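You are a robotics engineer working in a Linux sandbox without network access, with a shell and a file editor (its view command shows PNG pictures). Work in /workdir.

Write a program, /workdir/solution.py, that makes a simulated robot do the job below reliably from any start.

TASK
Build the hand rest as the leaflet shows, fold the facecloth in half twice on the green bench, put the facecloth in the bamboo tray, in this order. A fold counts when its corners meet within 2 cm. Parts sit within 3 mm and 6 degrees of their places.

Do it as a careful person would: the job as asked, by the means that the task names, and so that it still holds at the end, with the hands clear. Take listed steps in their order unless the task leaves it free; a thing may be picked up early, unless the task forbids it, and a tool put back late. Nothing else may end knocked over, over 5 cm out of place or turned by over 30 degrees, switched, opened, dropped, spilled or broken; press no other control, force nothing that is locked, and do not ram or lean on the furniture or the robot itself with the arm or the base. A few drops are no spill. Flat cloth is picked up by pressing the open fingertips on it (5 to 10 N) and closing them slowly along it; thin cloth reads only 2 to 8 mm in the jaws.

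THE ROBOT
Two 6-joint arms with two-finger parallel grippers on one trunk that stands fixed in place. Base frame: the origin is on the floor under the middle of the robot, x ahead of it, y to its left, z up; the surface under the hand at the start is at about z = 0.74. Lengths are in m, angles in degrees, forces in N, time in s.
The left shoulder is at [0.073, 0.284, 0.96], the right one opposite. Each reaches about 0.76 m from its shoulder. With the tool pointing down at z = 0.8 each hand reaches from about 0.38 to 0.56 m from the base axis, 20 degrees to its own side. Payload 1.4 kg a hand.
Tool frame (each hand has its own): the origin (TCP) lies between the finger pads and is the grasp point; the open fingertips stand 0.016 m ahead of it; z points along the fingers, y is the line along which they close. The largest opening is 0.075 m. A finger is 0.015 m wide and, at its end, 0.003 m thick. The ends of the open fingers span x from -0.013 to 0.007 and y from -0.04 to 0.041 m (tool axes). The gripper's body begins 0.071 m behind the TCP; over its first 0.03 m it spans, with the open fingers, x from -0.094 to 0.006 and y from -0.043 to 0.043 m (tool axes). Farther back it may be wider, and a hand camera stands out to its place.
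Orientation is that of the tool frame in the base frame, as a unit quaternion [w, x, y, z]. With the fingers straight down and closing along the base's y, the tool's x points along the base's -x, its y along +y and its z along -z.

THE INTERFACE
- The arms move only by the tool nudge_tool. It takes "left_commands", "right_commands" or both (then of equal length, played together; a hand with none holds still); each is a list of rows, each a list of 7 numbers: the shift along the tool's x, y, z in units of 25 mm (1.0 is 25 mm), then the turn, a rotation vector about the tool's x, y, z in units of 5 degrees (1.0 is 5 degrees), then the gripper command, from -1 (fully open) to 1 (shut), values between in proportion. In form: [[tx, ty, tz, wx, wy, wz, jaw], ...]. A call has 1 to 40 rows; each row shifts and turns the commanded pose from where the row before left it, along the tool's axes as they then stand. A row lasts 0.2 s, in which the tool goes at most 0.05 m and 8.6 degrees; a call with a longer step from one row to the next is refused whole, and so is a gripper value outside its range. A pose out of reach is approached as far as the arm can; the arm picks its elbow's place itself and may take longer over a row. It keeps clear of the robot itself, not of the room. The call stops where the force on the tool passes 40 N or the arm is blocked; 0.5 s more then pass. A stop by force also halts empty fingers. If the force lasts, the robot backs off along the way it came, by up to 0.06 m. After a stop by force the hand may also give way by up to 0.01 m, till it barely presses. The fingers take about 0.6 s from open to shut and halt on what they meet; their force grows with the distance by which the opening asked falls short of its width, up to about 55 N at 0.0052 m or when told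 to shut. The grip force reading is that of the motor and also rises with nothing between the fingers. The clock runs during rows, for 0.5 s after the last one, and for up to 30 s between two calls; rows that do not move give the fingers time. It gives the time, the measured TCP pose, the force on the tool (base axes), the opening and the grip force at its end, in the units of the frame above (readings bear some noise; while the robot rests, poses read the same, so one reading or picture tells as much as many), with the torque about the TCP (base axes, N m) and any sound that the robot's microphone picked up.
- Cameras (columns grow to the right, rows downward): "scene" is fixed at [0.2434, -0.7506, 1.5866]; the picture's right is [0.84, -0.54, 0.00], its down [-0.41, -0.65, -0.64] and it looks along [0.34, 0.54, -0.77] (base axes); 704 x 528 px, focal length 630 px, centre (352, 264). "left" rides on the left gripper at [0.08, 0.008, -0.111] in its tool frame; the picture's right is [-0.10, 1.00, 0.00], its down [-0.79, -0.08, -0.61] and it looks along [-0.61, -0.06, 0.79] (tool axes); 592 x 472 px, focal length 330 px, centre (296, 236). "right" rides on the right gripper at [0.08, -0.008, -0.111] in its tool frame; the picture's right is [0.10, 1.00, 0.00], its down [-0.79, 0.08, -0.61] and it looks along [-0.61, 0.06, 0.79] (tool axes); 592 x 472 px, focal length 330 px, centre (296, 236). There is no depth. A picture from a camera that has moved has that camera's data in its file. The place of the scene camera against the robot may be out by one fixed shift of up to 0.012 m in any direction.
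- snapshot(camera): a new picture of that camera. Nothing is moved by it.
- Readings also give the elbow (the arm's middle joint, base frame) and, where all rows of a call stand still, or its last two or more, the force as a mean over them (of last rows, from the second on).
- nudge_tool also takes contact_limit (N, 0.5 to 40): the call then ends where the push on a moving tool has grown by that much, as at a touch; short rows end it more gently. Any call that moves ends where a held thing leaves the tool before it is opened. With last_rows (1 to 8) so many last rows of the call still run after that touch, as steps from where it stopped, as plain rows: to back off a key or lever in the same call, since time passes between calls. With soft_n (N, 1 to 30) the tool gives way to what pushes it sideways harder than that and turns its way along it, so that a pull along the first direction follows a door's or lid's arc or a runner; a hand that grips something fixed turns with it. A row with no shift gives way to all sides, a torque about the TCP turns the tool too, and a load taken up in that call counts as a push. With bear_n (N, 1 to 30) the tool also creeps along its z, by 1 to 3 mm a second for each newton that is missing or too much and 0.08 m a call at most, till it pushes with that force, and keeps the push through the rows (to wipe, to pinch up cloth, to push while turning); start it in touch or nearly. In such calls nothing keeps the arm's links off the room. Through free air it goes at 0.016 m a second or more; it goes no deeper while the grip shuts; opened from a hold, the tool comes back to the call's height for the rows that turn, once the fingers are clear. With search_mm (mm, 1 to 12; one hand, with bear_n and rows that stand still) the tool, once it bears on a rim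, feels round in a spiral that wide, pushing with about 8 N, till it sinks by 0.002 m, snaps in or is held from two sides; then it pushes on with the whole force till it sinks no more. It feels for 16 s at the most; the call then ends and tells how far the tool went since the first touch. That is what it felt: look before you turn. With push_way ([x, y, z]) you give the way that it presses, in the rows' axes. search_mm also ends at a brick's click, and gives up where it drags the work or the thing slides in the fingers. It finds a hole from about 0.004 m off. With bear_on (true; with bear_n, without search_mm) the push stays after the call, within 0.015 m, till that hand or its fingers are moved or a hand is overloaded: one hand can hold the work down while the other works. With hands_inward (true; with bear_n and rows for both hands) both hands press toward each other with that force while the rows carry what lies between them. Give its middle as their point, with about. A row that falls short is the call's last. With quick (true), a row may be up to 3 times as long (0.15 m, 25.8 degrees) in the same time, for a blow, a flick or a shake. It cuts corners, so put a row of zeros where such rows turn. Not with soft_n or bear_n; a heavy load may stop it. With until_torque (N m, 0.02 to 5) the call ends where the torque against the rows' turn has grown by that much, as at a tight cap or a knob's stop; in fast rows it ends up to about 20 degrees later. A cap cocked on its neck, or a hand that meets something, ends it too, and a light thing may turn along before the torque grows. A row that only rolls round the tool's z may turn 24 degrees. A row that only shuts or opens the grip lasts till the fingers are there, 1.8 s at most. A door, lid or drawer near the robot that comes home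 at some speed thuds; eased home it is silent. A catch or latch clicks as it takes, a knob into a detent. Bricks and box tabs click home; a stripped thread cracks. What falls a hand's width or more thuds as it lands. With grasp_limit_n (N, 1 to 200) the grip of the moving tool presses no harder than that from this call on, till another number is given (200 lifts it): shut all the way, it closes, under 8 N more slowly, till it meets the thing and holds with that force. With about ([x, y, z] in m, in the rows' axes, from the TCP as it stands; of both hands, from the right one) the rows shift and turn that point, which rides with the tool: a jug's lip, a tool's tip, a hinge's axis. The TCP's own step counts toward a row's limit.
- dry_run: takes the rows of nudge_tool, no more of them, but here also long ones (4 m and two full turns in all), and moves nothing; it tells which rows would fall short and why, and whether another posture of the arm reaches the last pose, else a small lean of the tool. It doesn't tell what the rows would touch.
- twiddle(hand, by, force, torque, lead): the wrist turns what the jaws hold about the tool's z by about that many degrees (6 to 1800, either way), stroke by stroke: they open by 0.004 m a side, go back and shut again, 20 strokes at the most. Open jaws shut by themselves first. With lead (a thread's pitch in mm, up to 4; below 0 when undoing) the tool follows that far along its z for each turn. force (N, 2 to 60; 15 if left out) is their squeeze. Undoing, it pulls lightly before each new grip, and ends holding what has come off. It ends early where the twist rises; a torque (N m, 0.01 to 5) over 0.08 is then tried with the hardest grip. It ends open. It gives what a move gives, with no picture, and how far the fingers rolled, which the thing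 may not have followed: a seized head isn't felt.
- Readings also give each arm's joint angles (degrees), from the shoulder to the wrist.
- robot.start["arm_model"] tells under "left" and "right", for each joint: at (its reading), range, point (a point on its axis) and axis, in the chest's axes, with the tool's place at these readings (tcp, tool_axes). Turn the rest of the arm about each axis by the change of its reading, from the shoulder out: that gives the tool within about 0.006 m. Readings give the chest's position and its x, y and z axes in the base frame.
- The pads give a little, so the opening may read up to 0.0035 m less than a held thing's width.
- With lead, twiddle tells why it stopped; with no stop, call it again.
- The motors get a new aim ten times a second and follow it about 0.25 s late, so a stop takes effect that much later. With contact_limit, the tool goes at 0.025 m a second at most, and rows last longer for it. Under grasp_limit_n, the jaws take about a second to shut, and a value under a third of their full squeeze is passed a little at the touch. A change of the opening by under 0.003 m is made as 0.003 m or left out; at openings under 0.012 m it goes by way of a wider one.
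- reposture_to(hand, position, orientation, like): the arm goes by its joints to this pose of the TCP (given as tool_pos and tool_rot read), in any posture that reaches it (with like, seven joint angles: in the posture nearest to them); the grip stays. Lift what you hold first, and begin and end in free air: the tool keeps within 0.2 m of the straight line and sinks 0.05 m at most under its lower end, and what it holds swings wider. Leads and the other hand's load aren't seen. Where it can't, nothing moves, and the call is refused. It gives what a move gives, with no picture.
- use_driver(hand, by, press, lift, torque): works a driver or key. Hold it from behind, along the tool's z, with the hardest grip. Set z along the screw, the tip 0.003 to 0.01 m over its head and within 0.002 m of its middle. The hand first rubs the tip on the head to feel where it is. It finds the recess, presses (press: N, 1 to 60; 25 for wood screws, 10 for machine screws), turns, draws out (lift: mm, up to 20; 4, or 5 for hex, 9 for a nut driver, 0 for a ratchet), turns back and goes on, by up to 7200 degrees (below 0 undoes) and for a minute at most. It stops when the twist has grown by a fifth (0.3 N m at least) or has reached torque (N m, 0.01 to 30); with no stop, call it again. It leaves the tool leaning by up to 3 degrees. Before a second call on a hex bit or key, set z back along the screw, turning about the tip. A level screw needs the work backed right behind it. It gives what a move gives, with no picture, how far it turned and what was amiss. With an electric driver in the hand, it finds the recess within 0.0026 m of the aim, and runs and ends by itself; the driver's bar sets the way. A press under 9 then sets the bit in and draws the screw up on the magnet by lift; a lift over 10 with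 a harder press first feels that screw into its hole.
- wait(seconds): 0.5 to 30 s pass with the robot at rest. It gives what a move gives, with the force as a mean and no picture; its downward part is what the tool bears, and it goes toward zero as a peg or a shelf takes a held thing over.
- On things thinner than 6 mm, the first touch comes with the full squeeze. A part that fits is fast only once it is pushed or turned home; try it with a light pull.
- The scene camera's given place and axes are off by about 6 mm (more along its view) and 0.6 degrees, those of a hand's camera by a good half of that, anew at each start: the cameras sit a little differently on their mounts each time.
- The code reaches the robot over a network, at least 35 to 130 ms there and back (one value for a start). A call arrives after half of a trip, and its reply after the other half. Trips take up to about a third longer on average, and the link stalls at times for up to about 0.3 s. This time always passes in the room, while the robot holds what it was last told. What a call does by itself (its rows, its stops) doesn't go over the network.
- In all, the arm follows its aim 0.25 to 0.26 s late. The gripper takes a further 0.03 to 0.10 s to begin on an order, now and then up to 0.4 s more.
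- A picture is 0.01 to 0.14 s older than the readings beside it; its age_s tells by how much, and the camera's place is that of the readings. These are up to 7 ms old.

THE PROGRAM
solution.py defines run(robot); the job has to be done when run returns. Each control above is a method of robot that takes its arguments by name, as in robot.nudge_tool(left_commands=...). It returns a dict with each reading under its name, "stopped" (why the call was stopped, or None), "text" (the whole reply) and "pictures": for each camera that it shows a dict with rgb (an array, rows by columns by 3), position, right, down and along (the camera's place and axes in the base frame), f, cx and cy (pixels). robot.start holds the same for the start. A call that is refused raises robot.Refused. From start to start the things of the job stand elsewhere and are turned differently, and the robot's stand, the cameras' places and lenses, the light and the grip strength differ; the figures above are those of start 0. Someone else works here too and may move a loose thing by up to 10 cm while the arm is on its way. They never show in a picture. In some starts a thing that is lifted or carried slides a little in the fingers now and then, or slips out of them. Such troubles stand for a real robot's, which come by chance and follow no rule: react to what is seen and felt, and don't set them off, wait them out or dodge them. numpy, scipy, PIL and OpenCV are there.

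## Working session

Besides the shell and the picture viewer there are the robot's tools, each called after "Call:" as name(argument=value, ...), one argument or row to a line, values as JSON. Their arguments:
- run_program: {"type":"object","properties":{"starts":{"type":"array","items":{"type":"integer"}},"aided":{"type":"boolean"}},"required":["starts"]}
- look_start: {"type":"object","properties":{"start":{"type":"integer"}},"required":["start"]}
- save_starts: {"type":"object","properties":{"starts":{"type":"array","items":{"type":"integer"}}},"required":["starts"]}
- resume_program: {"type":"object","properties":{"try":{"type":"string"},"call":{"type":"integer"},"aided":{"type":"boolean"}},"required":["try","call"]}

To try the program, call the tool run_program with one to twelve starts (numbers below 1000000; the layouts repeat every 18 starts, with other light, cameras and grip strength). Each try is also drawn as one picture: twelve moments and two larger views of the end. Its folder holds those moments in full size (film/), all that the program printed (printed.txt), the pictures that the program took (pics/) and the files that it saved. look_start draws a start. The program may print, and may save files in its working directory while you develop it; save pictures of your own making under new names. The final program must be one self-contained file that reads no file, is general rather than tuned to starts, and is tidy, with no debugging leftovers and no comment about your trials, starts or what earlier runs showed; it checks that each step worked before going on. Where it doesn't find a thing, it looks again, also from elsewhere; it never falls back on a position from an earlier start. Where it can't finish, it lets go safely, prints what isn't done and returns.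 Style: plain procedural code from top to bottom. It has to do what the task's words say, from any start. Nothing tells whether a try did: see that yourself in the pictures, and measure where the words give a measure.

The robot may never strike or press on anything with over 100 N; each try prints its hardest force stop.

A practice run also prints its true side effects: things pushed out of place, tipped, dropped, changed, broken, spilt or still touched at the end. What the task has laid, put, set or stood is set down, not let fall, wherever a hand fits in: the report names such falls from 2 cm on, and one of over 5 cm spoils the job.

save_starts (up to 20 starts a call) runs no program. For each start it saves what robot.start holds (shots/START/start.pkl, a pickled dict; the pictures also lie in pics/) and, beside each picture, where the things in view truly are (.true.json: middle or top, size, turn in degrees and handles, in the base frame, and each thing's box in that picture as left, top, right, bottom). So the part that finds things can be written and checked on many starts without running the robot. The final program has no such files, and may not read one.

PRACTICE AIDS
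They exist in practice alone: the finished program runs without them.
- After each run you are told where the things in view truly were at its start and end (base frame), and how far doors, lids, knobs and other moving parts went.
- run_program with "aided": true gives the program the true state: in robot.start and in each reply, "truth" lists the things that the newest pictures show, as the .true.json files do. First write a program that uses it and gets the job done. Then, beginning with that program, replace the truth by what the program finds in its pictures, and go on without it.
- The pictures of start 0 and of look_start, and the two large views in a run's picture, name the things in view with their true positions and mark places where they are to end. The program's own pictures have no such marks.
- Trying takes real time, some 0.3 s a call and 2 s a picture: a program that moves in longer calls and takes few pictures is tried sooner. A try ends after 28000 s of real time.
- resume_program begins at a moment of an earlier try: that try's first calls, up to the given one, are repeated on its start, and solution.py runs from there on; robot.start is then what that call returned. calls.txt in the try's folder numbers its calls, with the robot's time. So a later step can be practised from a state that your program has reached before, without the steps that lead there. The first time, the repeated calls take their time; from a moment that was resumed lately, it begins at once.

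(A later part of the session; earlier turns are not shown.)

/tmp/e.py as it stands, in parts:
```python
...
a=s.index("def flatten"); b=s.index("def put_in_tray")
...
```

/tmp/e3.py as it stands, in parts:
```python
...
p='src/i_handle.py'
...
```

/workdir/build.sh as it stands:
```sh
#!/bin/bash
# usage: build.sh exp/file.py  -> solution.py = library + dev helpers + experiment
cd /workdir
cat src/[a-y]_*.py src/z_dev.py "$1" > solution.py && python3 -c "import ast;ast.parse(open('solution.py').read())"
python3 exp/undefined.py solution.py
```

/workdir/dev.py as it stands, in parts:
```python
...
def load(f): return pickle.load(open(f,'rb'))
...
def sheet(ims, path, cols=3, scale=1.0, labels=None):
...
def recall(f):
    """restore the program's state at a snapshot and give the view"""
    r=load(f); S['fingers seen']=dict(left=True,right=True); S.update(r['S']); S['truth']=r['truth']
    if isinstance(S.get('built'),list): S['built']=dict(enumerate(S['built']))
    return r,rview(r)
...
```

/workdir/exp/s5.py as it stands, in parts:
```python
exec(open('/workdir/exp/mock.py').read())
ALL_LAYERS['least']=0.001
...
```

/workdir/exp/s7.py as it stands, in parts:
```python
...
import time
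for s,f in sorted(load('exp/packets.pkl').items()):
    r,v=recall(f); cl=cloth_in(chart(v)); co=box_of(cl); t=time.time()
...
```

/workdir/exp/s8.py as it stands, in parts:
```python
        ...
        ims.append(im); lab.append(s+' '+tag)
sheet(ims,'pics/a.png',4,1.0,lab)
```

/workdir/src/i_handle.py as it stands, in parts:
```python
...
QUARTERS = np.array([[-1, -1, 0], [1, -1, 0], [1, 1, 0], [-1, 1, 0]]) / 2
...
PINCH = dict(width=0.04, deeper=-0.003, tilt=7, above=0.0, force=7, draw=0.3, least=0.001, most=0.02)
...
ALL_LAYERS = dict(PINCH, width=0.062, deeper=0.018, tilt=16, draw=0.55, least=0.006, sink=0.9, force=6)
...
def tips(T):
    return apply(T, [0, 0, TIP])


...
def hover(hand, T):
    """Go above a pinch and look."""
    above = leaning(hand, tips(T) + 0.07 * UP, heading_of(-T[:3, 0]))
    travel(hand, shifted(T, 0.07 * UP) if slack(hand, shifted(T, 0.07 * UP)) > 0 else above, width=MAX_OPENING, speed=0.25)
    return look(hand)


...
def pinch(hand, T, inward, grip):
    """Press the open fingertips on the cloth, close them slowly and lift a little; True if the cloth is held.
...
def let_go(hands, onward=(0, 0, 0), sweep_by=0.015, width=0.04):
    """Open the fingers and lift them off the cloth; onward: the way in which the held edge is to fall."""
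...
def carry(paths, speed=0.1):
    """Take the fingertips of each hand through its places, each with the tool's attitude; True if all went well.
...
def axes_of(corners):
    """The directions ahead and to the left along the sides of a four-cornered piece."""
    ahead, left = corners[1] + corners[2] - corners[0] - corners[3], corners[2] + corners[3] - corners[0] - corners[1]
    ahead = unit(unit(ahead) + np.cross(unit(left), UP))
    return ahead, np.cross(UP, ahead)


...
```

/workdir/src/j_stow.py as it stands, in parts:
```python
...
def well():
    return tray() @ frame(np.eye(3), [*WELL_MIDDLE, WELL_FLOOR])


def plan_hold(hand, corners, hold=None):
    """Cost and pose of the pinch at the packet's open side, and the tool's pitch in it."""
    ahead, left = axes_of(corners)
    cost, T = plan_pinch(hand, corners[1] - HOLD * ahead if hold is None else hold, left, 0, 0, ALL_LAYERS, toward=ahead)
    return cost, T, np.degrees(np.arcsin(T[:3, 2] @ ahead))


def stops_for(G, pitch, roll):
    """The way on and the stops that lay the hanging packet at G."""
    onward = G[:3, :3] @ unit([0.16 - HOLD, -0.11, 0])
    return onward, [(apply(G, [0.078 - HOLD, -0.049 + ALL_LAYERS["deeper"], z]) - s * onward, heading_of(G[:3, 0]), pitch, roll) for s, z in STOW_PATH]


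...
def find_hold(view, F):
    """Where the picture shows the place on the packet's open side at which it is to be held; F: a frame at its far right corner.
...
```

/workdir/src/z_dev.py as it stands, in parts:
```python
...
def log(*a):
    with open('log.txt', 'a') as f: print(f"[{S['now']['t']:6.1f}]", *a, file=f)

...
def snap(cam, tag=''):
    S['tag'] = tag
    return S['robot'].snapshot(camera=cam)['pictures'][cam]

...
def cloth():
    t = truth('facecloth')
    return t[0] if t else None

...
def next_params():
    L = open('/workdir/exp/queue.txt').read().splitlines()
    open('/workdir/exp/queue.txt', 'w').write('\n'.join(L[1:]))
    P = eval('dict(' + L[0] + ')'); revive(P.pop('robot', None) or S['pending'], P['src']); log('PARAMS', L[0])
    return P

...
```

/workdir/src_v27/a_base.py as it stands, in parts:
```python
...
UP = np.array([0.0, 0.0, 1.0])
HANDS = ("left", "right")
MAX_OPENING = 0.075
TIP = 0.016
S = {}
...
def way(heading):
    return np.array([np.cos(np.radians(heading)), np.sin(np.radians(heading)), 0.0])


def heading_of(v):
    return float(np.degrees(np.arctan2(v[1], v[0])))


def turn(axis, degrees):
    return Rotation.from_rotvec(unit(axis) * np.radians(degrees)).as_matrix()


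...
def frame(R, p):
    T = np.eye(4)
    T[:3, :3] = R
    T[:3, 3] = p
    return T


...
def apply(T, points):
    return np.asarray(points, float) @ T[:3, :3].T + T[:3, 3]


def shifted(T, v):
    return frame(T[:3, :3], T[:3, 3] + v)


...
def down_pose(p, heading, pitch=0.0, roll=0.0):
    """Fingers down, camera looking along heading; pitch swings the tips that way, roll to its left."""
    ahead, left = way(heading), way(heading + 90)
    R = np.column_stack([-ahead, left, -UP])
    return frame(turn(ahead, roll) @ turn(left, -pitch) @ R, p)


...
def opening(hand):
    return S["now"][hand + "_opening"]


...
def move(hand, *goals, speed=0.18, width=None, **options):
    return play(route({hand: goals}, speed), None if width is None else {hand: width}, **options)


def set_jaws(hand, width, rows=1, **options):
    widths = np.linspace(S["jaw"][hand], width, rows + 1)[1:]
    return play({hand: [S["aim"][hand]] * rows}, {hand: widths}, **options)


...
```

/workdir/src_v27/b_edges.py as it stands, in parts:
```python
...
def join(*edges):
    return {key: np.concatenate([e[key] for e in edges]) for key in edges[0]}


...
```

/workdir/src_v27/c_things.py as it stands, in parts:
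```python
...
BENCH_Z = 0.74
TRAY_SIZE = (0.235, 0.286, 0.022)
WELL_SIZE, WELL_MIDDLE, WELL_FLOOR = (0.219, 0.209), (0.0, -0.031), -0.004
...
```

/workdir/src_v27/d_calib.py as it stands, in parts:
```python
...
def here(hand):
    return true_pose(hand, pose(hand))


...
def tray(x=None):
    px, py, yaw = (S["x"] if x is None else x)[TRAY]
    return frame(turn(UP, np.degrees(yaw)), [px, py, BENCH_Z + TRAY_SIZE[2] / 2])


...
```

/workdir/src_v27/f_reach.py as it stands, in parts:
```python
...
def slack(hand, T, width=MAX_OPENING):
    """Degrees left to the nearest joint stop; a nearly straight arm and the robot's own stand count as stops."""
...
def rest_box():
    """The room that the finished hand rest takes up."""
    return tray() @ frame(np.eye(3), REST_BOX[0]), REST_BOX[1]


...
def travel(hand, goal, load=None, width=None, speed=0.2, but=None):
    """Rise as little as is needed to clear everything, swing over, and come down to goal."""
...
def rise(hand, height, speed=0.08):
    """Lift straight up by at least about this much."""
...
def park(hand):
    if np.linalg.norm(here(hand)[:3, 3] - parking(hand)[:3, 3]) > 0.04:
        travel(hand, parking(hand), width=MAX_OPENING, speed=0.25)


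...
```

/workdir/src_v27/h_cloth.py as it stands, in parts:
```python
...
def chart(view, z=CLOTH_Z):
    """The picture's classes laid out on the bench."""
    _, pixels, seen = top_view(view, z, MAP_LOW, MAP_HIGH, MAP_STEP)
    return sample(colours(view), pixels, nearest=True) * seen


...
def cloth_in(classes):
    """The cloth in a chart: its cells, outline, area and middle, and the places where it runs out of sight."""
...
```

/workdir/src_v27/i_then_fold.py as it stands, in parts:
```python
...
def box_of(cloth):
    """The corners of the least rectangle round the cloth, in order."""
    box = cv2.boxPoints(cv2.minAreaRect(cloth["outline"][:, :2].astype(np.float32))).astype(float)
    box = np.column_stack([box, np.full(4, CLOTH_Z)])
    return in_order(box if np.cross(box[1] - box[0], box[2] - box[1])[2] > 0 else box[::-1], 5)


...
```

```bash
cd /workdir && cat exp/mock.py; cat > exp/s9.py <<'EOF'
exec(open('/workdir/exp/mock.py').read())
ims=[];lab=[]
for s,f in sorted(load('exp/packets.pkl').items(), key=lambda kv:int(kv[0])%18):
    r,v=recall(f); cl=cloth_in(chart(v)); co=box_of(cl)
    im=np.full((330,440,3),255,np.uint8)
    def px(P): P=np.atleast_2d(P); return np.column_stack([220-P[:,1]*450,330-P[:,0]*430]).round().astype(np.int32)
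    def box(T,size,c): cv2.polylines(im,[px(apply(T,QUARTERS*[size[0],size[1],0]))],True,c,2)
    box(tray(),TRAY_SIZE,(200,150,50)); box(well(),WELL_SIZE,(220,200,120)); box(*rest_box(),(90,40,0))
    cv2.polylines(im,[px(co)],True,(230,60,130),2); cv2.circle(im,tuple(px(co[1])[0]),5,(255,0,0),-1); cv2.line(im,tuple(px(co[0])[0]),tuple(px(co[1])[0]),(0,0,255),2)
    for h in HANDS:
        b=px(S['arm'][h]['base'])[0]; cv2.circle(im,tuple(b),6,(0,0,0),-1); cv2.circle(im,tuple(b),int(0.5*440),(170,170,170),1)
    cv2.putText(im,f'{s} L{int(s)%18}',(5,25),0,0.8,(0,0,0),2); cv2.rectangle(im,(0,0),(439,329),(0,0,0),1)
    ims.append(im)
sheet(ims,'pics/a.png',4,0.9)
EOF
rm -f pics/a.png; python3 exp/s9.py
```

```text
# kinematic stand-in for the robot: finds Python errors and poses out of reach
exec(open('/workdir/dev.py').read())
import builtins
def log(*a): print(*a)
def cshow(*a): pass
def snap(*a): pass
def log_cut(r): pass
class Mock:
    Refused=RuntimeError
    def __init__(s,r): s.r=r; s.now=dict(r['now']); s.T={h:S['aim'][h] for h in HANDS}; s.t=0; s.least=99
    def reply(s):
        for h in HANDS:
            T=s.T[h]; q=Rotation.from_matrix(T[:3,:3]).as_quat(); s.now[h+'_tool_pos']=T[:3,3]; s.now[h+'_tool_rot']=[q[3],*q[:3]]
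            s.now[h+'_contact_force']=[0,0,8.0*(tips(true_pose(h,T))[2]<0.765)]
        return dict(s.now,stopped=None,text='')
    def nudge_tool(s,**kw):
        for h in HANDS:
            for row_ in kw.get(h+'_commands') or []:
                assert np.linalg.norm(row_[:3])<=2 and np.linalg.norm(row_[3:6])<=1.72,row_
                s.T[h]=s.T[h]@nudge(np.array(row_[:6])*([0.025]*3+[np.radians(5)]*3)); s.now[h+'_opening']=max((1-row_[6])/2*0.075,0.0035)
                s.least=min(s.least,slack(h,true_pose(h,s.T[h]),0.04))
        s.t+=0.2*max(len(kw.get(h+'_commands') or []) for h in HANDS)+0.5
        return s.reply()
def stage(f):
    r,v=recall(f); S['robot']=Mock(r); take(S['robot'].reply()); S.setdefault('skims',0)
    globals()['look']=lambda hand: v
    return r,v
```

View /workdir/pics/a.png

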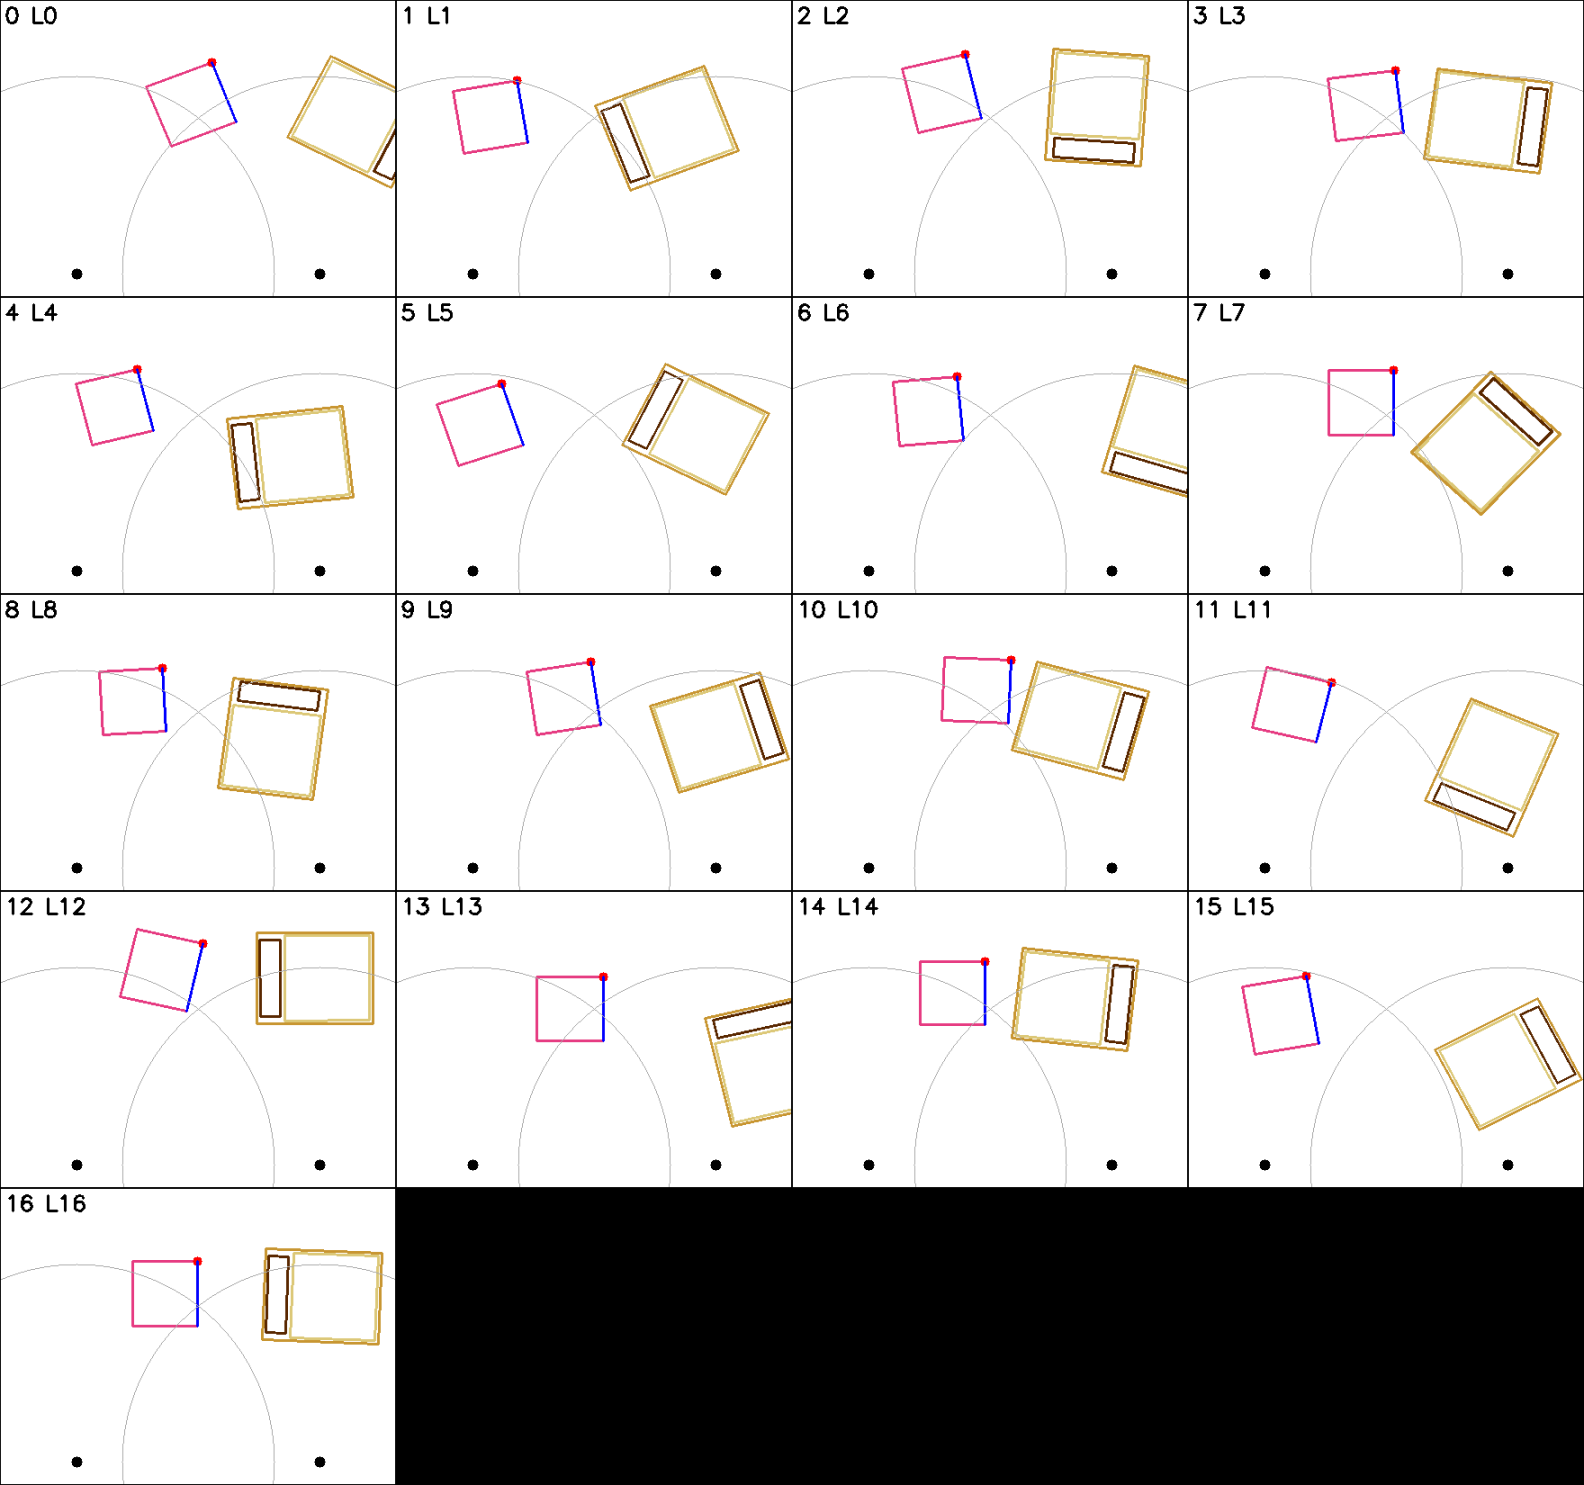

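```bash
cd /workdir && grep -l next_params exp/t*.py | tail -3; f=$(grep -l next_params exp/t*.py | tail -1); head -30 $f; grep -n "" runs/042_start176/calls.txt | awk -F'[ :]+' '{print}' | grep -E " 31[0-3]\.| 320\." | head -20; head -5 runs/042_start176/calls.txt; sed -n 1,253p src/a_base.py
```

```text
180:180 310.7 s nudge_tool
181:181 310.8 s snapshot
182:182 311.9 s wait
183:183 311.9 s snapshot
184:184 312.1 s snapshot
187:187 320.6 s nudge_tool
188:188 320.7 s snapshot
1 9.7 s nudge_tool
2 11.3 s nudge_tool
3 11.3 s snapshot
4 18.2 s nudge_tool
5 22.9 s nudge_tool
import re

import cv2
import numpy as np
from scipy import ndimage
from scipy.optimize import least_squares
from scipy.spatial.transform import Rotation
from scipy.stats import theilslopes

UP = np.array([0.0, 0.0, 1.0])
HANDS = ("left", "right")
MAX_OPENING = 0.075
TIP = 0.016
S = {}


class Unfinished(Exception):
    """A step that could not be brought about."""


# ---------------------------------------------------------------- geometry

def unit(v):
    v = np.asarray(v, float)
    return v / max(np.linalg.norm(v), 1e-12)


def wrap(angle, period=360.0):
    return (angle + period / 2) % period - period / 2


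def way(heading):
    return np.array([np.cos(np.radians(heading)), np.sin(np.radians(heading)), 0.0])


def heading_of(v):
    return float(np.degrees(np.arctan2(v[1], v[0])))


def turn(axis, degrees):
    return Rotation.from_rotvec(unit(axis) * np.radians(degrees)).as_matrix()


def ramp(value, zero, one):
    return np.clip((value - zero) / (one - zero), 0, 1)


def rotvec(R):
    return Rotation.from_matrix(R).as_rotvec()


def frame(R, p):
    T = np.eye(4)
    T[:3, :3] = R
    T[:3, 3] = p
    return T


def inverse(T):
    return frame(T[:3, :3].T, -T[:3, :3].T @ T[:3, 3])


def apply(T, points):
    return np.asarray(points, float) @ T[:3, :3].T + T[:3, 3]


def shifted(T, v):
    return frame(T[:3, :3], T[:3, 3] + v)


def nudge(x):
    """The pose for a shift and a rotation vector."""
    return frame(Rotation.from_rotvec(x[3:]).as_matrix(), x[:3])


def offset(A, B):
    """The shift and rotation vector, in A's axes, that lead to B."""
    D = inverse(A) @ B
    return np.concatenate([D[:3, 3], rotvec(D[:3, :3])])


def spread(*sizes):
    """Covariance of a pose from its three shifts (m) and three turns (degrees)."""
    return np.diag((np.concatenate([sizes[:3], np.radians(sizes[3:])]) + 1e-7) ** 2)


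def blend(A, B, s):
    R = A[:3, :3] @ Rotation.from_rotvec(s * rotvec(A[:3, :3].T @ B[:3, :3])).as_matrix()
    return frame(R, (1 - s) * A[:3, 3] + s * B[:3, 3])


def down_pose(p, heading, pitch=0.0, roll=0.0):
    """Fingers down, camera looking along heading; pitch swings the tips that way, roll to its left."""
    ahead, left = way(heading), way(heading + 90)
    R = np.column_stack([-ahead, left, -UP])
    return frame(turn(ahead, roll) @ turn(left, -pitch) @ R, p)


# ---------------------------------------------------------------- arm model

def read_arm_model(start):
    chest = frame(np.array(start["chest axes"]).T, start["chest position"])
    S["arm"] = {}
    for hand in HANDS:
        model = start["arm_model"][hand]
        P, A, at = apply(chest, model["point"]), np.array(model["axis"]), model["at"]
        wrist = P[5] + A[5] * np.dot(P[6] - P[5], A[5])
        upper, fore = P[3] - P[1], P[4] - P[3]
        bend = np.degrees(np.arccos(np.dot(unit(upper), unit(fore))))
        S["arm"][hand] = dict(
            base=np.array([P[0][0], P[0][1], P[1][2]]), offset=np.linalg.norm((P[1] - P[0])[:2]),
            links=[np.linalg.norm(v) for v in (upper, fore, wrist - P[4])],
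            wrist=np.array(model["tool_axes"]) @ (wrist - apply(chest, model["tcp"])),
            kink=at[3] - bend, range=np.array(model["range"])[[0, 1, 3, 4, 5, 6]], sign=A[0][2])


def joints(hand, T):
    """Joint angles for a tool pose and the length by which the arm could still stretch."""
    arm = S["arm"][hand]
    l1, l2, l3 = arm["links"]
    z = T[:3, 2]
    w = apply(T, arm["wrist"]) - arm["base"]
    azimuth = heading_of(w)
    out, side = way(azimuth), way(azimuth + 90)
    slope = np.arctan2(z @ out, z[2]) % (2 * np.pi)
    r = w @ out - arm["offset"] - l3 * np.sin(slope)
    h = w[2] - l3 * np.cos(slope)
    d = np.hypot(r, h)
    bend = np.arccos(np.clip((d * d - l1 * l1 - l2 * l2) / (2 * l1 * l2), -1, 1))
    q2 = np.degrees(np.arctan2(r, h) - np.arctan2(l2 * np.sin(bend), l1 + l2 * np.cos(bend)))
    q3 = np.degrees(bend) + arm["kink"]
    q5 = 90 - np.degrees(np.arcsin(np.clip(z @ side, -1, 1))) * arm["sign"]
    y0 = unit(side - z * (z @ side))
    q6 = np.degrees(np.arctan2(np.cross(y0, T[:3, 1]) @ z, y0 @ T[:3, 1])) * arm["sign"]
    return np.array([azimuth * arm["sign"], q2, q3, np.degrees(slope) - q2 - q3, q5, q6]), l1 + l2 - d


def tool_at(hand, q):
    """The tool pose for these joint angles."""
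    arm = S["arm"][hand]
    out, side = way(q[0] * arm["sign"]), way(q[0] * arm["sign"] + 90)
    slopes = np.radians([q[1], q[1] + q[2] - arm["kink"], q[1] + q[2] + q[3]])
    links = np.outer(np.sin(slopes), out) + np.outer(np.cos(slopes), UP)
    swing = np.radians(90 - q[4]) * arm["sign"]
    z = np.cos(swing) * links[2] + np.sin(swing) * side
    y = turn(z, q[5] * arm["sign"]) @ unit(side - z * (z @ side))
    R = np.column_stack([np.cross(y, z), y, z])
    return frame(R, arm["base"] + arm["offset"] * out + arm["links"] @ links - R @ arm["wrist"])


def joint_axes(hand, T):
    """A point on each joint's axis and its direction, with the tool at T."""
    arm = S["arm"][hand]
    l1, l2, l3 = arm["links"]
    q = joints(hand, T)[0]
    out, side = way(q[0] * arm["sign"]), way(q[0] * arm["sign"] + 90)
    link = lambda angle: np.sin(np.radians(angle)) * out + np.cos(np.radians(angle)) * UP
    shoulder, wrist = arm["base"] + arm["offset"] * out, apply(T, arm["wrist"])
    last = link(q[1] + q[2] + q[3])
    points = [arm["base"], shoulder, shoulder + l1 * link(q[1]), wrist - l3 * last, wrist, wrist]
    return np.array(points), np.array([UP, side, side, side, np.cross(side, last), T[:3, 2]])


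def bent(hand, T, angles):
    """The tool's pose once the joints have turned on by these angles (radians)."""
    points, axes = joint_axes(hand, T)
    for point, R in zip(points[::-1], Rotation.from_rotvec(axes * angles[:, None]).as_matrix()[::-1]):
        T = frame(R, point - R @ point) @ T
    return T


# ---------------------------------------------------------------- moving

def take(reply):
    S["now"] = reply
    return reply


def pose(hand):
    w, x, y, z = S["now"][hand + "_tool_rot"]
    return frame(Rotation.from_quat([x, y, z, w]).as_matrix(), S["now"][hand + "_tool_pos"])


def opening(hand):
    return S["now"][hand + "_opening"]


def jaw_value(width):
    return float(np.clip(1 - 2 * width / MAX_OPENING, -1, 1))


def row(A, B, width):
    D = inverse(A) @ B
    return [*map(float, D[:3, 3] / 0.025), *map(float, np.degrees(rotvec(D[:3, :3])) / 5), jaw_value(width)]


def play(paths, widths=None, **options):
    """Run each hand through its list of commanded poses, one a row."""
    rows = {}
    for hand, path in paths.items():
        asked = np.broadcast_to((widths or {}).get(hand, S["jaw"][hand]), len(path))
        rows[hand] = [row(A, B, w) for A, B, w in zip([S["aim"][hand]] + list(path), path, asked)]
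        S["jaw"][hand] = float(asked[-1])
    count = len(next(iter(rows.values())))
    for first in range(0, count, 40):
        reply = take(S["robot"].nudge_tool(**{h + "_commands": r[first:first + 40] for h, r in rows.items()}, **options))
        reply["short"] = re.findall(r"(left|right) hand out of reach.*?row (\d+).*?short by ([\d.]+) m", reply["text"])
        if reply["stopped"] or reply["short"]:
            log_cut(reply)  #dev
            break
    played = min(first + int(reply["short"][0][1]), count) if reply["short"] else count
    for hand, path in paths.items():
        S["aim"][hand] = pose(hand) if reply["stopped"] or options.get("bear_n") else path[played - 1]
    for hand, _, length in reply["short"]:
        lack = S["aim"][hand][:3, 3] - pose(hand)[:3, 3]
        S["aim"][hand] = shifted(pose(hand), max(np.linalg.norm(lack) - float(length), 0) * unit(lack))
    return reply


def route(legs, speed, spin=30.0):
    """For each hand, poses along straight legs through its goals, in step with each other and eased at both ends."""
    knots = {hand: [S["aim"][hand]] + list(goals) for hand, goals in legs.items()}
    times = np.max([[max(np.linalg.norm(B[:3, 3] - A[:3, 3]) / speed, np.degrees(np.linalg.norm(offset(A, B)[3:])) / spin, 1e-6)
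                     for A, B in zip(poses, poses[1:])] for poses in knots.values()], axis=0)
    ends = np.concatenate([[0], np.cumsum(times)])
    n = int(np.ceil(ends[-1] / 0.2)) + 2
    steps = np.minimum(np.minimum(np.arange(n) + 1, n - np.arange(n)), 2.0) ** 1.3
    stages = np.interp(np.cumsum(steps) / steps.sum() * ends[-1], ends, np.arange(len(ends)) - 1e-9)
    return {hand: [blend(poses[int(s)], poses[int(s) + 1], s % 1) for s in stages] for hand, poses in knots.items()}


def sweep(hand, A, B):
    """Poses from A to B with the joints turning evenly."""
    a, b = joints(hand, A)[0], joints(hand, B)[0]
    return [tool_at(hand, a + s * (b - a)) for s in np.linspace(0, 1, int(np.abs(b - a).max() / 8) + 3)[1:-1]] + [B]


def move(hand, *goals, speed=0.18, width=None, **options):
    return play(route({hand: goals}, speed), None if width is None else {hand: width}, **options)


def set_jaws(hand, width, rows=1, **options):
    widths = np.linspace(S["jaw"][hand], width, rows + 1)[1:]
    return play({hand: [S["aim"][hand]] * rows}, {hand: widths}, **options)


def begin(robot):
    S.clear()
    S["robot"] = robot
    take(robot.start)
    read_arm_model(robot.start)
    S["aim"] = {hand: pose(hand) for hand in HANDS}
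    S["jaw"] = {hand: MAX_OPENING for hand in HANDS}
```

```bash
cd /workdir && cat > exp/t21.py <<'EOF'

def layers(tag):
    snap('scene', tag); c = cloth()
    if not c: return log('L', tag, 'unseen')
    E = np.array(c['own_corners']) * 1000
    if 'order' not in S:
        order = np.argsort(E[:, 2])
        S['order'] = order if abs(order[0] - order[2]) == 2 else order[[0, 1, 3, 2]]
    s = np.linalg.norm((E - np.roll(E, 1, 0))[:, :2], axis=1).max(); E = E[S['order']]
    log('L %-8s' % tag, ' '.join('(%3d %3d %3d)' % tuple(e) for e in E - [*E[0, :2], 740]), 'sides %d' % s, E[0, :2].round(), 'o%.1f' % (1000 * opening('right')))
    return s

def run(robot):
    S['pending'] = robot; S['now'] = robot.start
    P = next_params()
    globals()['cshow'] = lambda *a: None
    hand = 'right'; corners = box_of(S['cloth']); ahead, left = axes_of(corners)
    ALL_LAYERS.update(dict(width=0.062, deeper=0.018, tilt=16, sink=0.9, force=6), **P.get('grip', {}))
    layers('start')
    for k in range(P.get('n', 2)):
        hold = find_hold(hover(hand, plan_hold(hand, corners)[1]), frame(turn(UP, heading_of(ahead)), corners[1]))
        cost, T, pitch = plan_hold(hand, corners, hold)
        log('P pitch', round(pitch), round(cost))
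        if cost > 200 or not pinch(hand, T, left, ALL_LAYERS): break
        layers('pinched')
        start, h, r = tips(here(hand)), heading_of(ahead), P['roll']
        hp = pitch + P.get('dpitch', 0)
        onward, stops = stops_for(frame(turn(UP, h), corners.mean(0) - 0.005 * ahead), pitch, 15)
        if P.get('low'):
            carry({hand: [(start + 0.02 * left + 0.05 * UP, h, pitch, 15), (start + 0.02 * left + 0.05 * UP + 0.05 * onward, h, pitch, 15)]}, 0.07)
            layers('raised')
            carry({hand: [(start + 0.08 * onward, h, pitch, 15)]}, 0.07)
        else:
            top = stops[0][0]
            carry({hand: [(start + (top - start) * s, h, pitch + s * (hp - pitch), 15 + s * (r - 15)) for s in (0.33, 0.67, 1.0)]}, 0.1)
            layers('hang'); snap(hand, 'hang')
            shares = P.get('shares', (1, 1, 1, 0.8, 0.5, 0.2, 0))
            stops = [(p, h, pitch + s * (hp - pitch), 15 + s * (r - 15)) for (p, *_), s in zip(stops, shares)]
            carry({hand: stops}, 0.07)
        layers('laid'); snap(hand, 'held')
        let_go([hand], onward, 0.0)
        move(hand, shifted(S['aim'][hand], 0.03 * UP))
        if layers('tried') > 32 or P.get('low'): break
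EOF
./build.sh exp/t21.py; cat > exp/queue.txt <<'EOF'
src='042_start176', roll=-55
src='042_start176', roll=0, low=1
src='042_start176', roll=-25
EOF
```

```text
(no output)
```

Call:
resume_program(
  try="042_start176",
  call=184,
  aided=true,
)

```text
start 176: the program ran to its end; ended at 380 s after 63 calls; force stops 0; side effects: none; picture: runs/043_start176/film.png
truly, at the start (base frame, m): walnut bridge middle [0.494, -0.233, 0.756], turned 174.0 degrees; brass leg middle [0.559, -0.098, 0.782], turned -7.0 degrees; brass leg middle [0.47, -0.088, 0.782], turned -7.0 degrees; wrist cushion middle [0.559, -0.163, 0.759], turned 171.0 degrees; wrist cushion middle [0.446, -0.15, 0.759], turned 175.0 degrees; facecloth middle [0.527, 0.176, 0.755], its own corners [[0.461, 0.195, 0.743], [0.442, 0.087, 0.752], [0.649, 0.195, 0.743], [0.52, 0.343, 0.745]], 48% lying open; green bench top [0.627, -0.003, 0.74], turned -90.0 degrees; bamboo tray top [0.5, -0.177, 0.747], turned 173.0 degrees; bamboo tray middle [0.497, -0.208, 0.751], turned 173.0 degrees
truly, at the end (base frame, m): walnut bridge middle [0.494, -0.233, 0.756], turned 174.0 degrees; brass leg middle [0.559, -0.098, 0.782], turned -7.0 degrees; brass leg middle [0.47, -0.088, 0.782], turned -7.0 degrees; wrist cushion middle [0.559, -0.163, 0.759], turned 171.0 degrees; wrist cushion middle [0.446, -0.15, 0.759], turned 175.0 degrees; facecloth middle [0.503, 0.061, 0.752], its own corners [[0.576, -0.004, 0.754], [0.595, 0.022, 0.753], [0.592, 0.023, 0.747], [0.583, 0.014, 0.743]], 28% lying open; green bench top [0.627, -0.003, 0.74], turned -90.0 degrees; bamboo tray top [0.5, -0.177, 0.747], turned 173.0 degrees; bamboo tray middle [0.497, -0.208, 0.751],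 turned 173.0 degrees; hand rest leaflet middle [0.812, -0.156, 0.873], turned -104.0 degrees
```

```bash
cd /workdir; grep -E "\] (L |P |PARAMS)|cut short|stage" runs/043_start176/log.txt | cut -c1-170
```

```text
[ 312.1] PARAMS src='042_start176', roll=-55
[ 312.1] L start    (  0   0   3) ( 14   4   9) ( 13   0  14) ( -5  -1  20) sides 18 [567.  -4.] o75.1
[ 317.5] P pitch 20 21
[ 327.2]    stage 55 [-0.3 -1.1 -1.8] [-2.9, -3.4, 5.7] 0.0555 17.6
[ 328.2]    stage 48 [ 0.6 -1.1 -3.9] [-5.9, -5.5, 6.3] 0.0477 17.8
[ 329.2]    stage 41 [ 2.6  5.2 -4.4] [1.9, -0.6, 5.3] 0.04 18.8
[ 330.1]    stage 34 [ 3.4  5.2 -4.8] [1.0, -1.6, 5.6] 0.0337 19.5
[ 331.1]    stage 27 [ 3.5  3.9 -4.6] [0.6, 0.5, 5.1] 0.027 20.5
[ 332.1]    stage 20 [ 2.9  2.  -5.1] [-0.5, -0.9, 6.7] 0.0204 21.0
[ 333.1]    stage 13 [ 2.8  0.6 -4.8] [2.8, 0.2, 7.0] 0.0133 21.3
[ 336.0] L pinched  (  0   0  20) ( 16   2  20) ( 16   2  26) ( -1   6  28) sides 17 [567.  22.] o7.8
[ 338.3]   cut short: ['the arm would meet the other arm; short by 0.013 m and 2.0 degrees']
[ 339.9] L hang     (  0   0 105) ( 18   3 105) ( 19   3 111) (  1   9 110) sides 18 [507.  73.] o7.8
[ 343.7] L laid     (  0   0  17) ( 17   6  17) ( 19   6  23) (  3  11  31) sides 18 [564.   4.] o7.8
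[ 348.5] L tried    (  0   0   3) (  9   7   7) ( 14   8  13) ( -6 -10  19) sides 26 [581.  -1.] o40.0
[ 349.8] P pitch 20 21
[ 358.1]    stage 55 [ 0.7 -1.2 -1.5] [-2.3, -2.7, 5.1] 0.0548 18.2
[ 359.1]    stage 48 [ 0.8 -1.5 -3.3] [-1.5, -2.7, 2.8] 0.0477 18.1
[ 360.1]    stage 41 [ 2.5  4.7 -4.6] [-0.6, -2.2, 4.9] 0.0411 18.9
[ 361.0]    stage 34 [ 3.1  5.4 -4.5] [1.9, -0.2, 3.4] 0.0337 19.7
[ 362.0]    stage 27 [ 3.   3.5 -5.4] [-4.0, -2.9, 5.7] 0.0278 20.7
[ 363.5]   cut short: stopped in row 2 (right hand): the held thing left the tool; the commanded pose is now the
[ 363.5]    stage 20 [8.9 4.5 4.1] [-0.5, -0.1, 1.2] 0.0192 21.9
[ 364.4]    stage 13 [ 4.1 -0.5  0.4] [2.4, 0.2, 3.6] 0.0152 22.1
[ 367.3] L pinched  (  0   0  13) ( 12   7  10) ( 15  14  20) ( -6   4  27) sides 23 [585.  15.] o11.1
[ 369.5]   cut short: ['the arm would meet the other arm; short by 0.007 m and 1.0 degrees']
[ 371.1] L hang     (  0   0 102) ( 13   0 100) ( 15   7 102) ( -7   8 108) sides 22 [514.  63.] o10.7
[ 374.8] L laid     (  0   0  12) ( 11   7  14) ( 13  13  20) ( -7   2  27) sides 22 [578.  21.] o11.1
[ 379.7] L tried    (  0   0   3) (  9   9   7) ( 12   8  13) ( -7 -18  14) sides 32 [583.  14.] o40.3
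```

Call:
resume_program(
  try="042_start176",
  call=184,
  aided=true,
)

```text
start 176: the program ran to its end; ended at 346 s after 28 calls; force stops 0; side effects: none; picture: runs/044_start176/film.png
truly, at the start (base frame, m): walnut bridge middle [0.494, -0.233, 0.756], turned 174.0 degrees; brass leg middle [0.559, -0.098, 0.782], turned -7.0 degrees; brass leg middle [0.47, -0.088, 0.782], turned -7.0 degrees; wrist cushion middle [0.559, -0.163, 0.759], turned 171.0 degrees; wrist cushion middle [0.446, -0.15, 0.759], turned 175.0 degrees; facecloth middle [0.527, 0.176, 0.755], its own corners [[0.461, 0.195, 0.743], [0.442, 0.087, 0.752], [0.649, 0.195, 0.743], [0.52, 0.343, 0.745]], 48% lying open; green bench top [0.627, -0.003, 0.74], turned -90.0 degrees; bamboo tray top [0.5, -0.177, 0.747], turned 173.0 degrees; bamboo tray middle [0.497, -0.208, 0.751], turned 173.0 degrees
truly, at the end (base frame, m): walnut bridge middle [0.494, -0.233, 0.756], turned 175.0 degrees; brass leg middle [0.537, -0.128, 0.774], turned 8.0 degrees; brass leg middle [0.47, -0.088, 0.782], turned -6.0 degrees; wrist cushion middle [0.558, -0.164, 0.759], turned 172.0 degrees; wrist cushion middle [0.446, -0.15, 0.759], turned 176.0 degrees; facecloth middle [0.56, 0.009, 0.753], its own corners [[0.626, -0.06, 0.76], [0.645, -0.042, 0.754], [0.642, -0.037, 0.749], [0.631, -0.043, 0.743]], 27% lying open; green bench top [0.627, -0.003, 0.74], turned -90.0 degrees; bamboo tray top [0.5, -0.177, 0.747], turned 174.0 degrees; hand rest leaflet middle [0.812, -0.156, 0.873], turned -104.0 degrees; bamboo tray middle [0.497, -0.208, 0.751], turned 174.0 degrees
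```

```bash
cd /workdir; grep -E "\] (L |P |PARAMS)|cut short" runs/044_start176/log.txt | cut -c1-170
```

```text
[ 312.1] PARAMS src='042_start176', roll=0, low=1
[ 312.1] L start    (  0   0   3) ( 14   4   9) ( 13   0  14) ( -5  -1  20) sides 18 [567.  -4.] o75.1
[ 317.4] P pitch 20 21
[ 333.1]   cut short: stopped in row 2 (right hand): the held thing left the tool; the commanded pose is now the
[ 335.9] L pinched  (  0   0  10) ( 23   8  28) ( 30  20  41) ( 11   8  58) sides 24 [560.  19.] o8.1
[ 338.6] L raised   (  0   0  48) ( 24   7  71) ( 30  20  85) ( 10   6 100) sides 25 [586.   7.] o8.1
[ 340.6] L laid     (  0   0   5) ( 24   2  30) ( 31  14  44) ( 10   2  60) sides 24 [610. -23.] o8.1
[ 345.5] L tried    (  0   0   3) ( 11   6   9) ( 14   1  14) ( -5 -17  20) sides 26 [631. -43.] o40.0
```

```bash
cd /workdir && cat > exp/s10.py <<'EOF'
exec(open('/workdir/dev.py').read())
ims=[];lab=[]
for d in sys.argv[2:]:
  for f in sorted(glob.glob('/workdir/runs/'+d+'*/snap_*'))[:int(sys.argv[1])]:
        r=load(f); im=r['pic']['rgb']; p=r['pic']
        if r['cam']=='scene':
            c=[q for q in r['truth'] if q['name']=='facecloth']
            if not c: continue
            P=np.array(c[0]['own_corners']).mean(0)*0.6+0.4*np.array(c[0]['centre'])-np.array(p['position'])
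            cx,cy=p['cx']+p['f']*(P@p['right'])/(P@p['along']),p['cy']+p['f']*(P@p['down'])/(P@p['along']); R=55
            M=np.array([[180/R,0,180-cx*180/R],[0,180/R,180-cy*180/R]]); im=cv2.warpAffine(im,M,(360,360),flags=cv2.INTER_CUBIC)
        else: im=cv2.resize(im[::-1,::-1][60:400,126:466],(360,360))
        im=(255*(im/255.)**0.7).astype(np.uint8)
        ims.append(im); lab.append(d+' '+os.path.basename(f)[9:-4])
sheet(ims,'pics/a.png',4,1.0,lab)
EOF
rm -f pics/a.png; python3 exp/s10.py 9 043 044
```

```text
(no output)
```

View /workdir/pics/a.png

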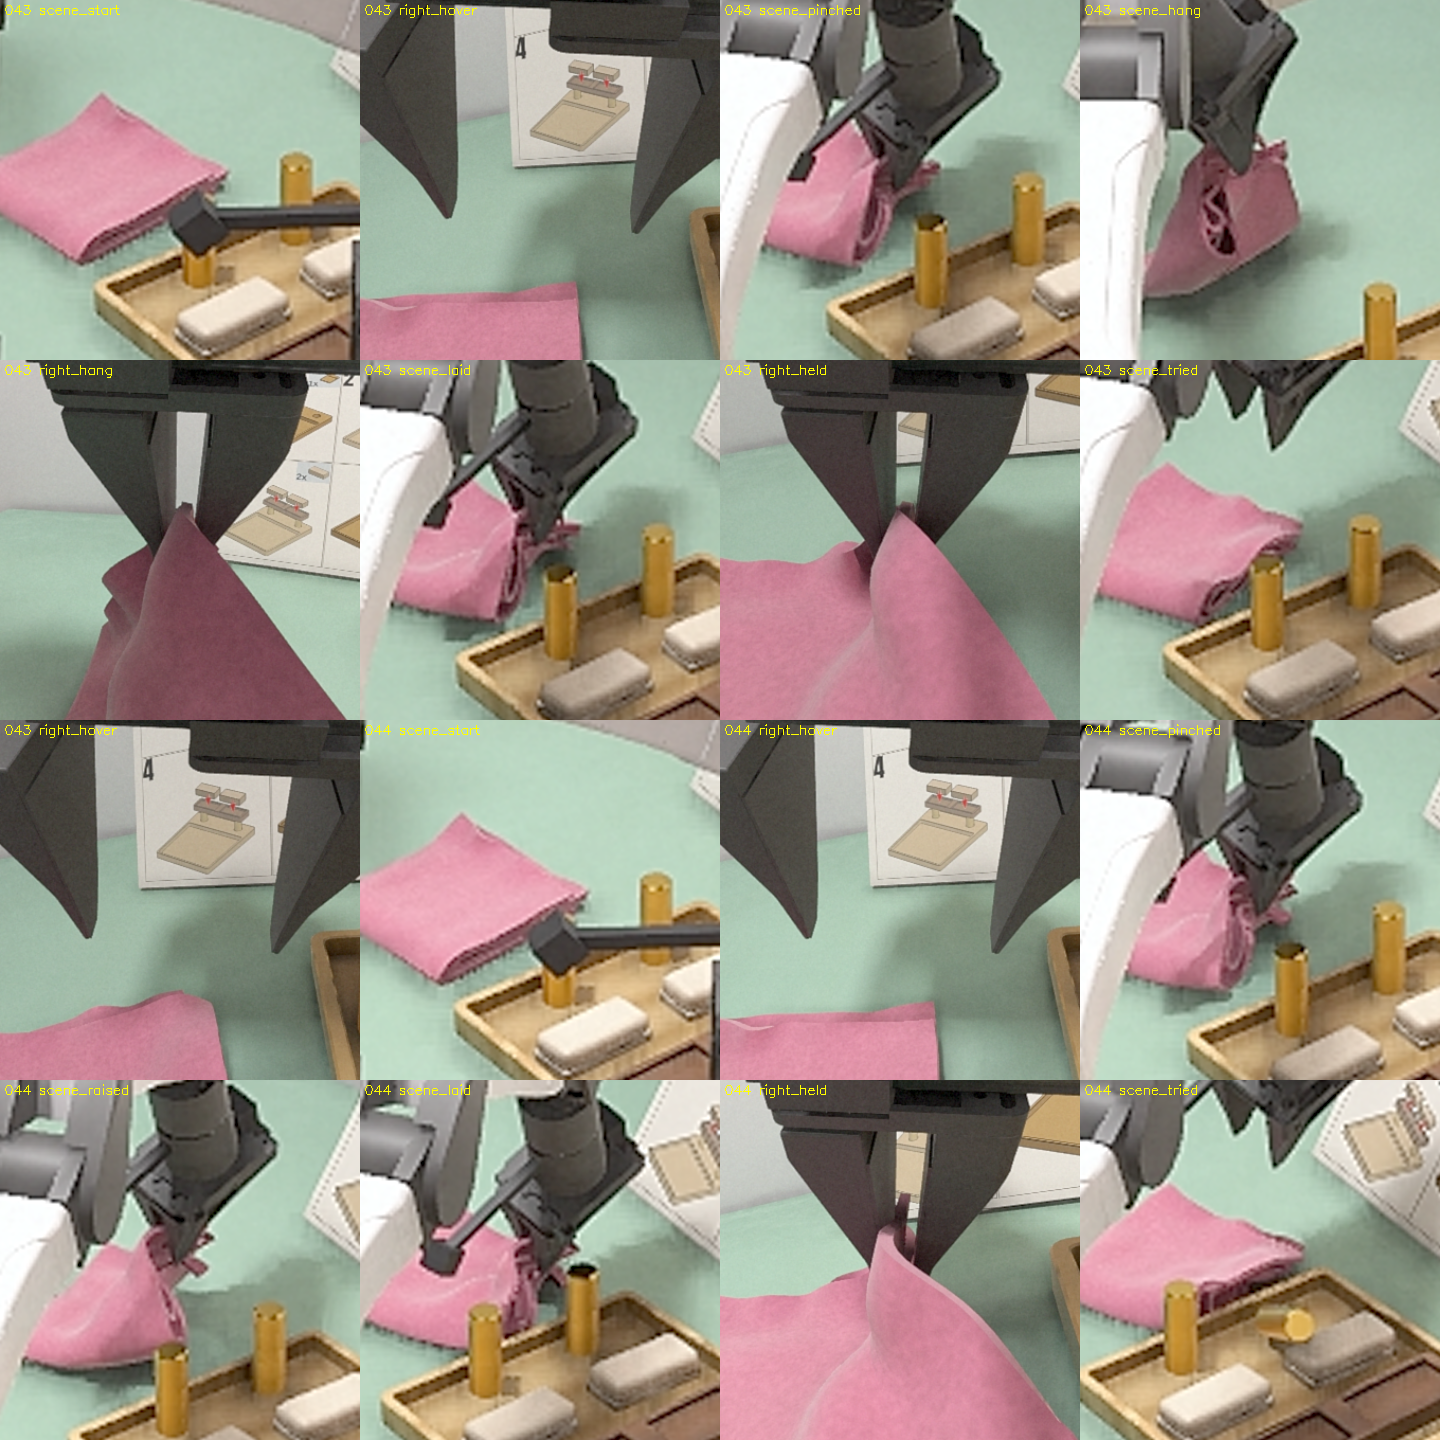

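```bash
cd /workdir && ls -tr exp/t*.py exp/*.txt | tr '\n' ' '; grep -l -i "stow\|packet\|ALL_LAYERS" exp/*.py | tr '\n' ' '; ls -d src_v* | tr '\n' ' '; for v in $(ls -d src_v* | sort -V); do grep -h "^ALL_LAYERS" $v/*.py | sed "s/^/$v /"; done; grep -h -A22 "^def stow\|^def take_packet" src_v2[45]/j_stow.py | head -70; ls *.md *.txt 2>/dev/null
```

```text
exp/t2.py exp/t3.py exp/t4.py exp/t5.py exp/t6.py exp/t7.py exp/t8.py exp/t9.py exp/t10.py exp/t11.py exp/t12.py exp/t13.py exp/t14.py exp/t15.py exp/t16.py exp/t17.py exp/t18.py exp/t19.py exp/t1.py exp/t20.py exp/t21.py exp/queue.txt exp/e14.py exp/e16.py exp/e17.py exp/e20.py exp/e22.py exp/f4.py exp/f9.py exp/k34.py exp/k35.py exp/k37.py exp/k58.py exp/m1.py exp/m8.py exp/o5.py exp/o9.py exp/r2.py exp/s1.py exp/s2.py exp/s5.py exp/s6.py exp/s7.py exp/s9.py exp/t20.py exp/t21.py src_v15 src_v17 src_v18 src_v19 src_v20 src_v21 src_v22 src_v23 src_v24 src_v25 src_v26 src_v27 src_v27 ALL_LAYERS = dict(PINCH, width=0.055, deeper=0.009, tilt=21, draw=0.45, least=0.0055)
def stow(hand, cloth):
    """Pinch all four layers where the cloth's corners meet, lift it, take it over and lay it out in the well;
    gives where it then lies."""
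    corners = box_of(cloth)
    ahead, left = axes_of(corners)
    inward = unit(left - ahead)
    if seize(hand, corners[1], inward, (0, 0), 30, GRIPS[4]) is None:
        return cloth["middle"]
    cshow('pinched'); snap('right', 'held')  #dev
    onward, stops = plan_stow(hand, wrap(heading_of(inward) - facing(hand)))
    start, end, base = tips(here(hand)), stops[0][0], S["arm"][hand]["base"]
    top = start + 0.06 * inward
    top = top - max(0, np.linalg.norm((top - base)[:2]) - 0.48) * unit((top - base) * [1, 1, 0]) + 0.225 * UP
    over_rest = beyond(np.linspace(top, end, 20), *rest_box()).min() < 0.07
    twists = wrap(facing(hand) - heading_of(top - base)), wrap(stops[0][1] - heading_of(end - base))
    path = [(start + (top - start) * s, facing(hand)) for s in (0.25, 0.5, 0.75, 1.0)]
    for s in np.linspace(0, 1, 7):
        p = top + s * (end - top)
        p[2] = BENCH_Z + 0.32 if over_rest else p[2]
        path.append((p, heading_of(p - base) + twists[0] + s * (twists[1] - twists[0]), 0, s * stops[0][3]))
    carry({hand: path}, 0.1)
    log('  lifted', opening(hand), over_rest); cshow('hang')  #dev
    carry({hand: stops}, 0.07)
--
def stow(hand, cloth):
    """Pinch all four layers where the cloth's corners meet, lift it, take it over and lay it out in the well;
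    gives where it then lies."""
    corners = box_of(cloth)
    ahead, left = axes_of(corners)
    inward = unit(left - ahead)
    if seize(hand, corners[1], inward, (0, 0), 30, GRIPS[4]) is None:
        return cloth["middle"]
    cshow('pinched'); snap('right', 'held')  #dev
    onward, stops = plan_stow(hand, wrap(heading_of(inward) - facing(hand)))
    start, end, base = tips(here(hand)), stops[0][0], S["arm"][hand]["base"]
    top = start + 0.06 * inward
    top = top - max(0, np.linalg.norm((top - base)[:2]) - 0.48) * unit((top - base) * [1, 1, 0]) + 0.225 * UP
    over_rest = beyond(np.linspace(top, end, 20), *rest_box()).min() < 0.07
    twists = wrap(facing(hand) - heading_of(top - base)), wrap(stops[0][1] - heading_of(end - base))
    path = [(start + (top - start) * s, facing(hand)) for s in (0.25, 0.5, 0.75, 1.0)]
    for s in np.linspace(0, 1, 7):
        p = top + s * (end - top)
        p[2] = BENCH_Z + 0.32 if over_rest else p[2]
        path.append((p, heading_of(p - base) + twists[0] + s * (twists[1] - twists[0]), 0, s * stops[0][3]))
    carry({hand: path}, 0.1)
    log('  lifted', opening(hand), over_rest); cshow('hang')  #dev
    carry({hand: stops}, 0.07)
```

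```bash
cd /workdir && python3 - <<'EOF'
s=open('exp/t21.py').read()
s=s[:s.index('def run(robot)')]+'''def run(robot):
    S['pending'] = robot; S['now'] = robot.start
    P = next_params()
    globals()['cshow'] = lambda *a: None
    hand = 'right'; corners = box_of(S['cloth']); ahead, left = axes_of(corners)
    layers('start'); park('left')
    for k in range(P.get('n', 1)):
        c = cloth(); mid = np.array([*c['centre'][:2], 0]) if k else corners.mean(0) * [1, 1, 0]
        h = heading_of(ahead) + P.get('yaw', 0)
        p = mid + P.get('a', 0) * ahead + P.get('b', 0) * left + (BENCH_Z + 0.016) * UP
        pitch = next(q for q in range(0, 50, 5) if slack(hand, down_pose(p, h, q) @ frame(np.eye(3), -TIP * UP)) > 8 or q == 45)
        T = down_pose(p, h, pitch) @ frame(np.eye(3), -TIP * UP)
        log('P pitch', pitch, round(slack(hand, T)))
        travel(hand, shifted(T, 0.05 * UP), width=MAX_OPENING, speed=0.25)
        grip = dict(PINCH, width=P.get('w', 0.074), tilt=0, draw=0, above=0.016, force=P.get('F', 10), most=0.04)
        pinch(hand, T, way(h + 90), grip)
        layers('pinched'); snap(hand, 'pinched')
        start = tips(here(hand))
        carry({hand: [(start + P.get('up', 0.13) * UP - 0.05 * ahead, h, pitch)]}, 0.08)
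        layers('hang'); snap(hand, 'hang')
        carry({hand: [(p + 0.07 * UP - 0.02 * ahead, h, pitch), (p + P.get('end', 0.006) * UP, h, pitch)]}, 0.06)
        layers('laid')
        set_jaws(hand, 0.07, 6)
        rise(hand, 0.07)
        if layers('tried') > 32: break
'''
open('exp/t22.py','w').write(s)
EOF
./build.sh exp/t22.py; cat > exp/queue.txt <<'EOF'
src='042_start176', F=10
src='042_start176', F=10, yaw=-45
EOF
```

```text
(no output)
```

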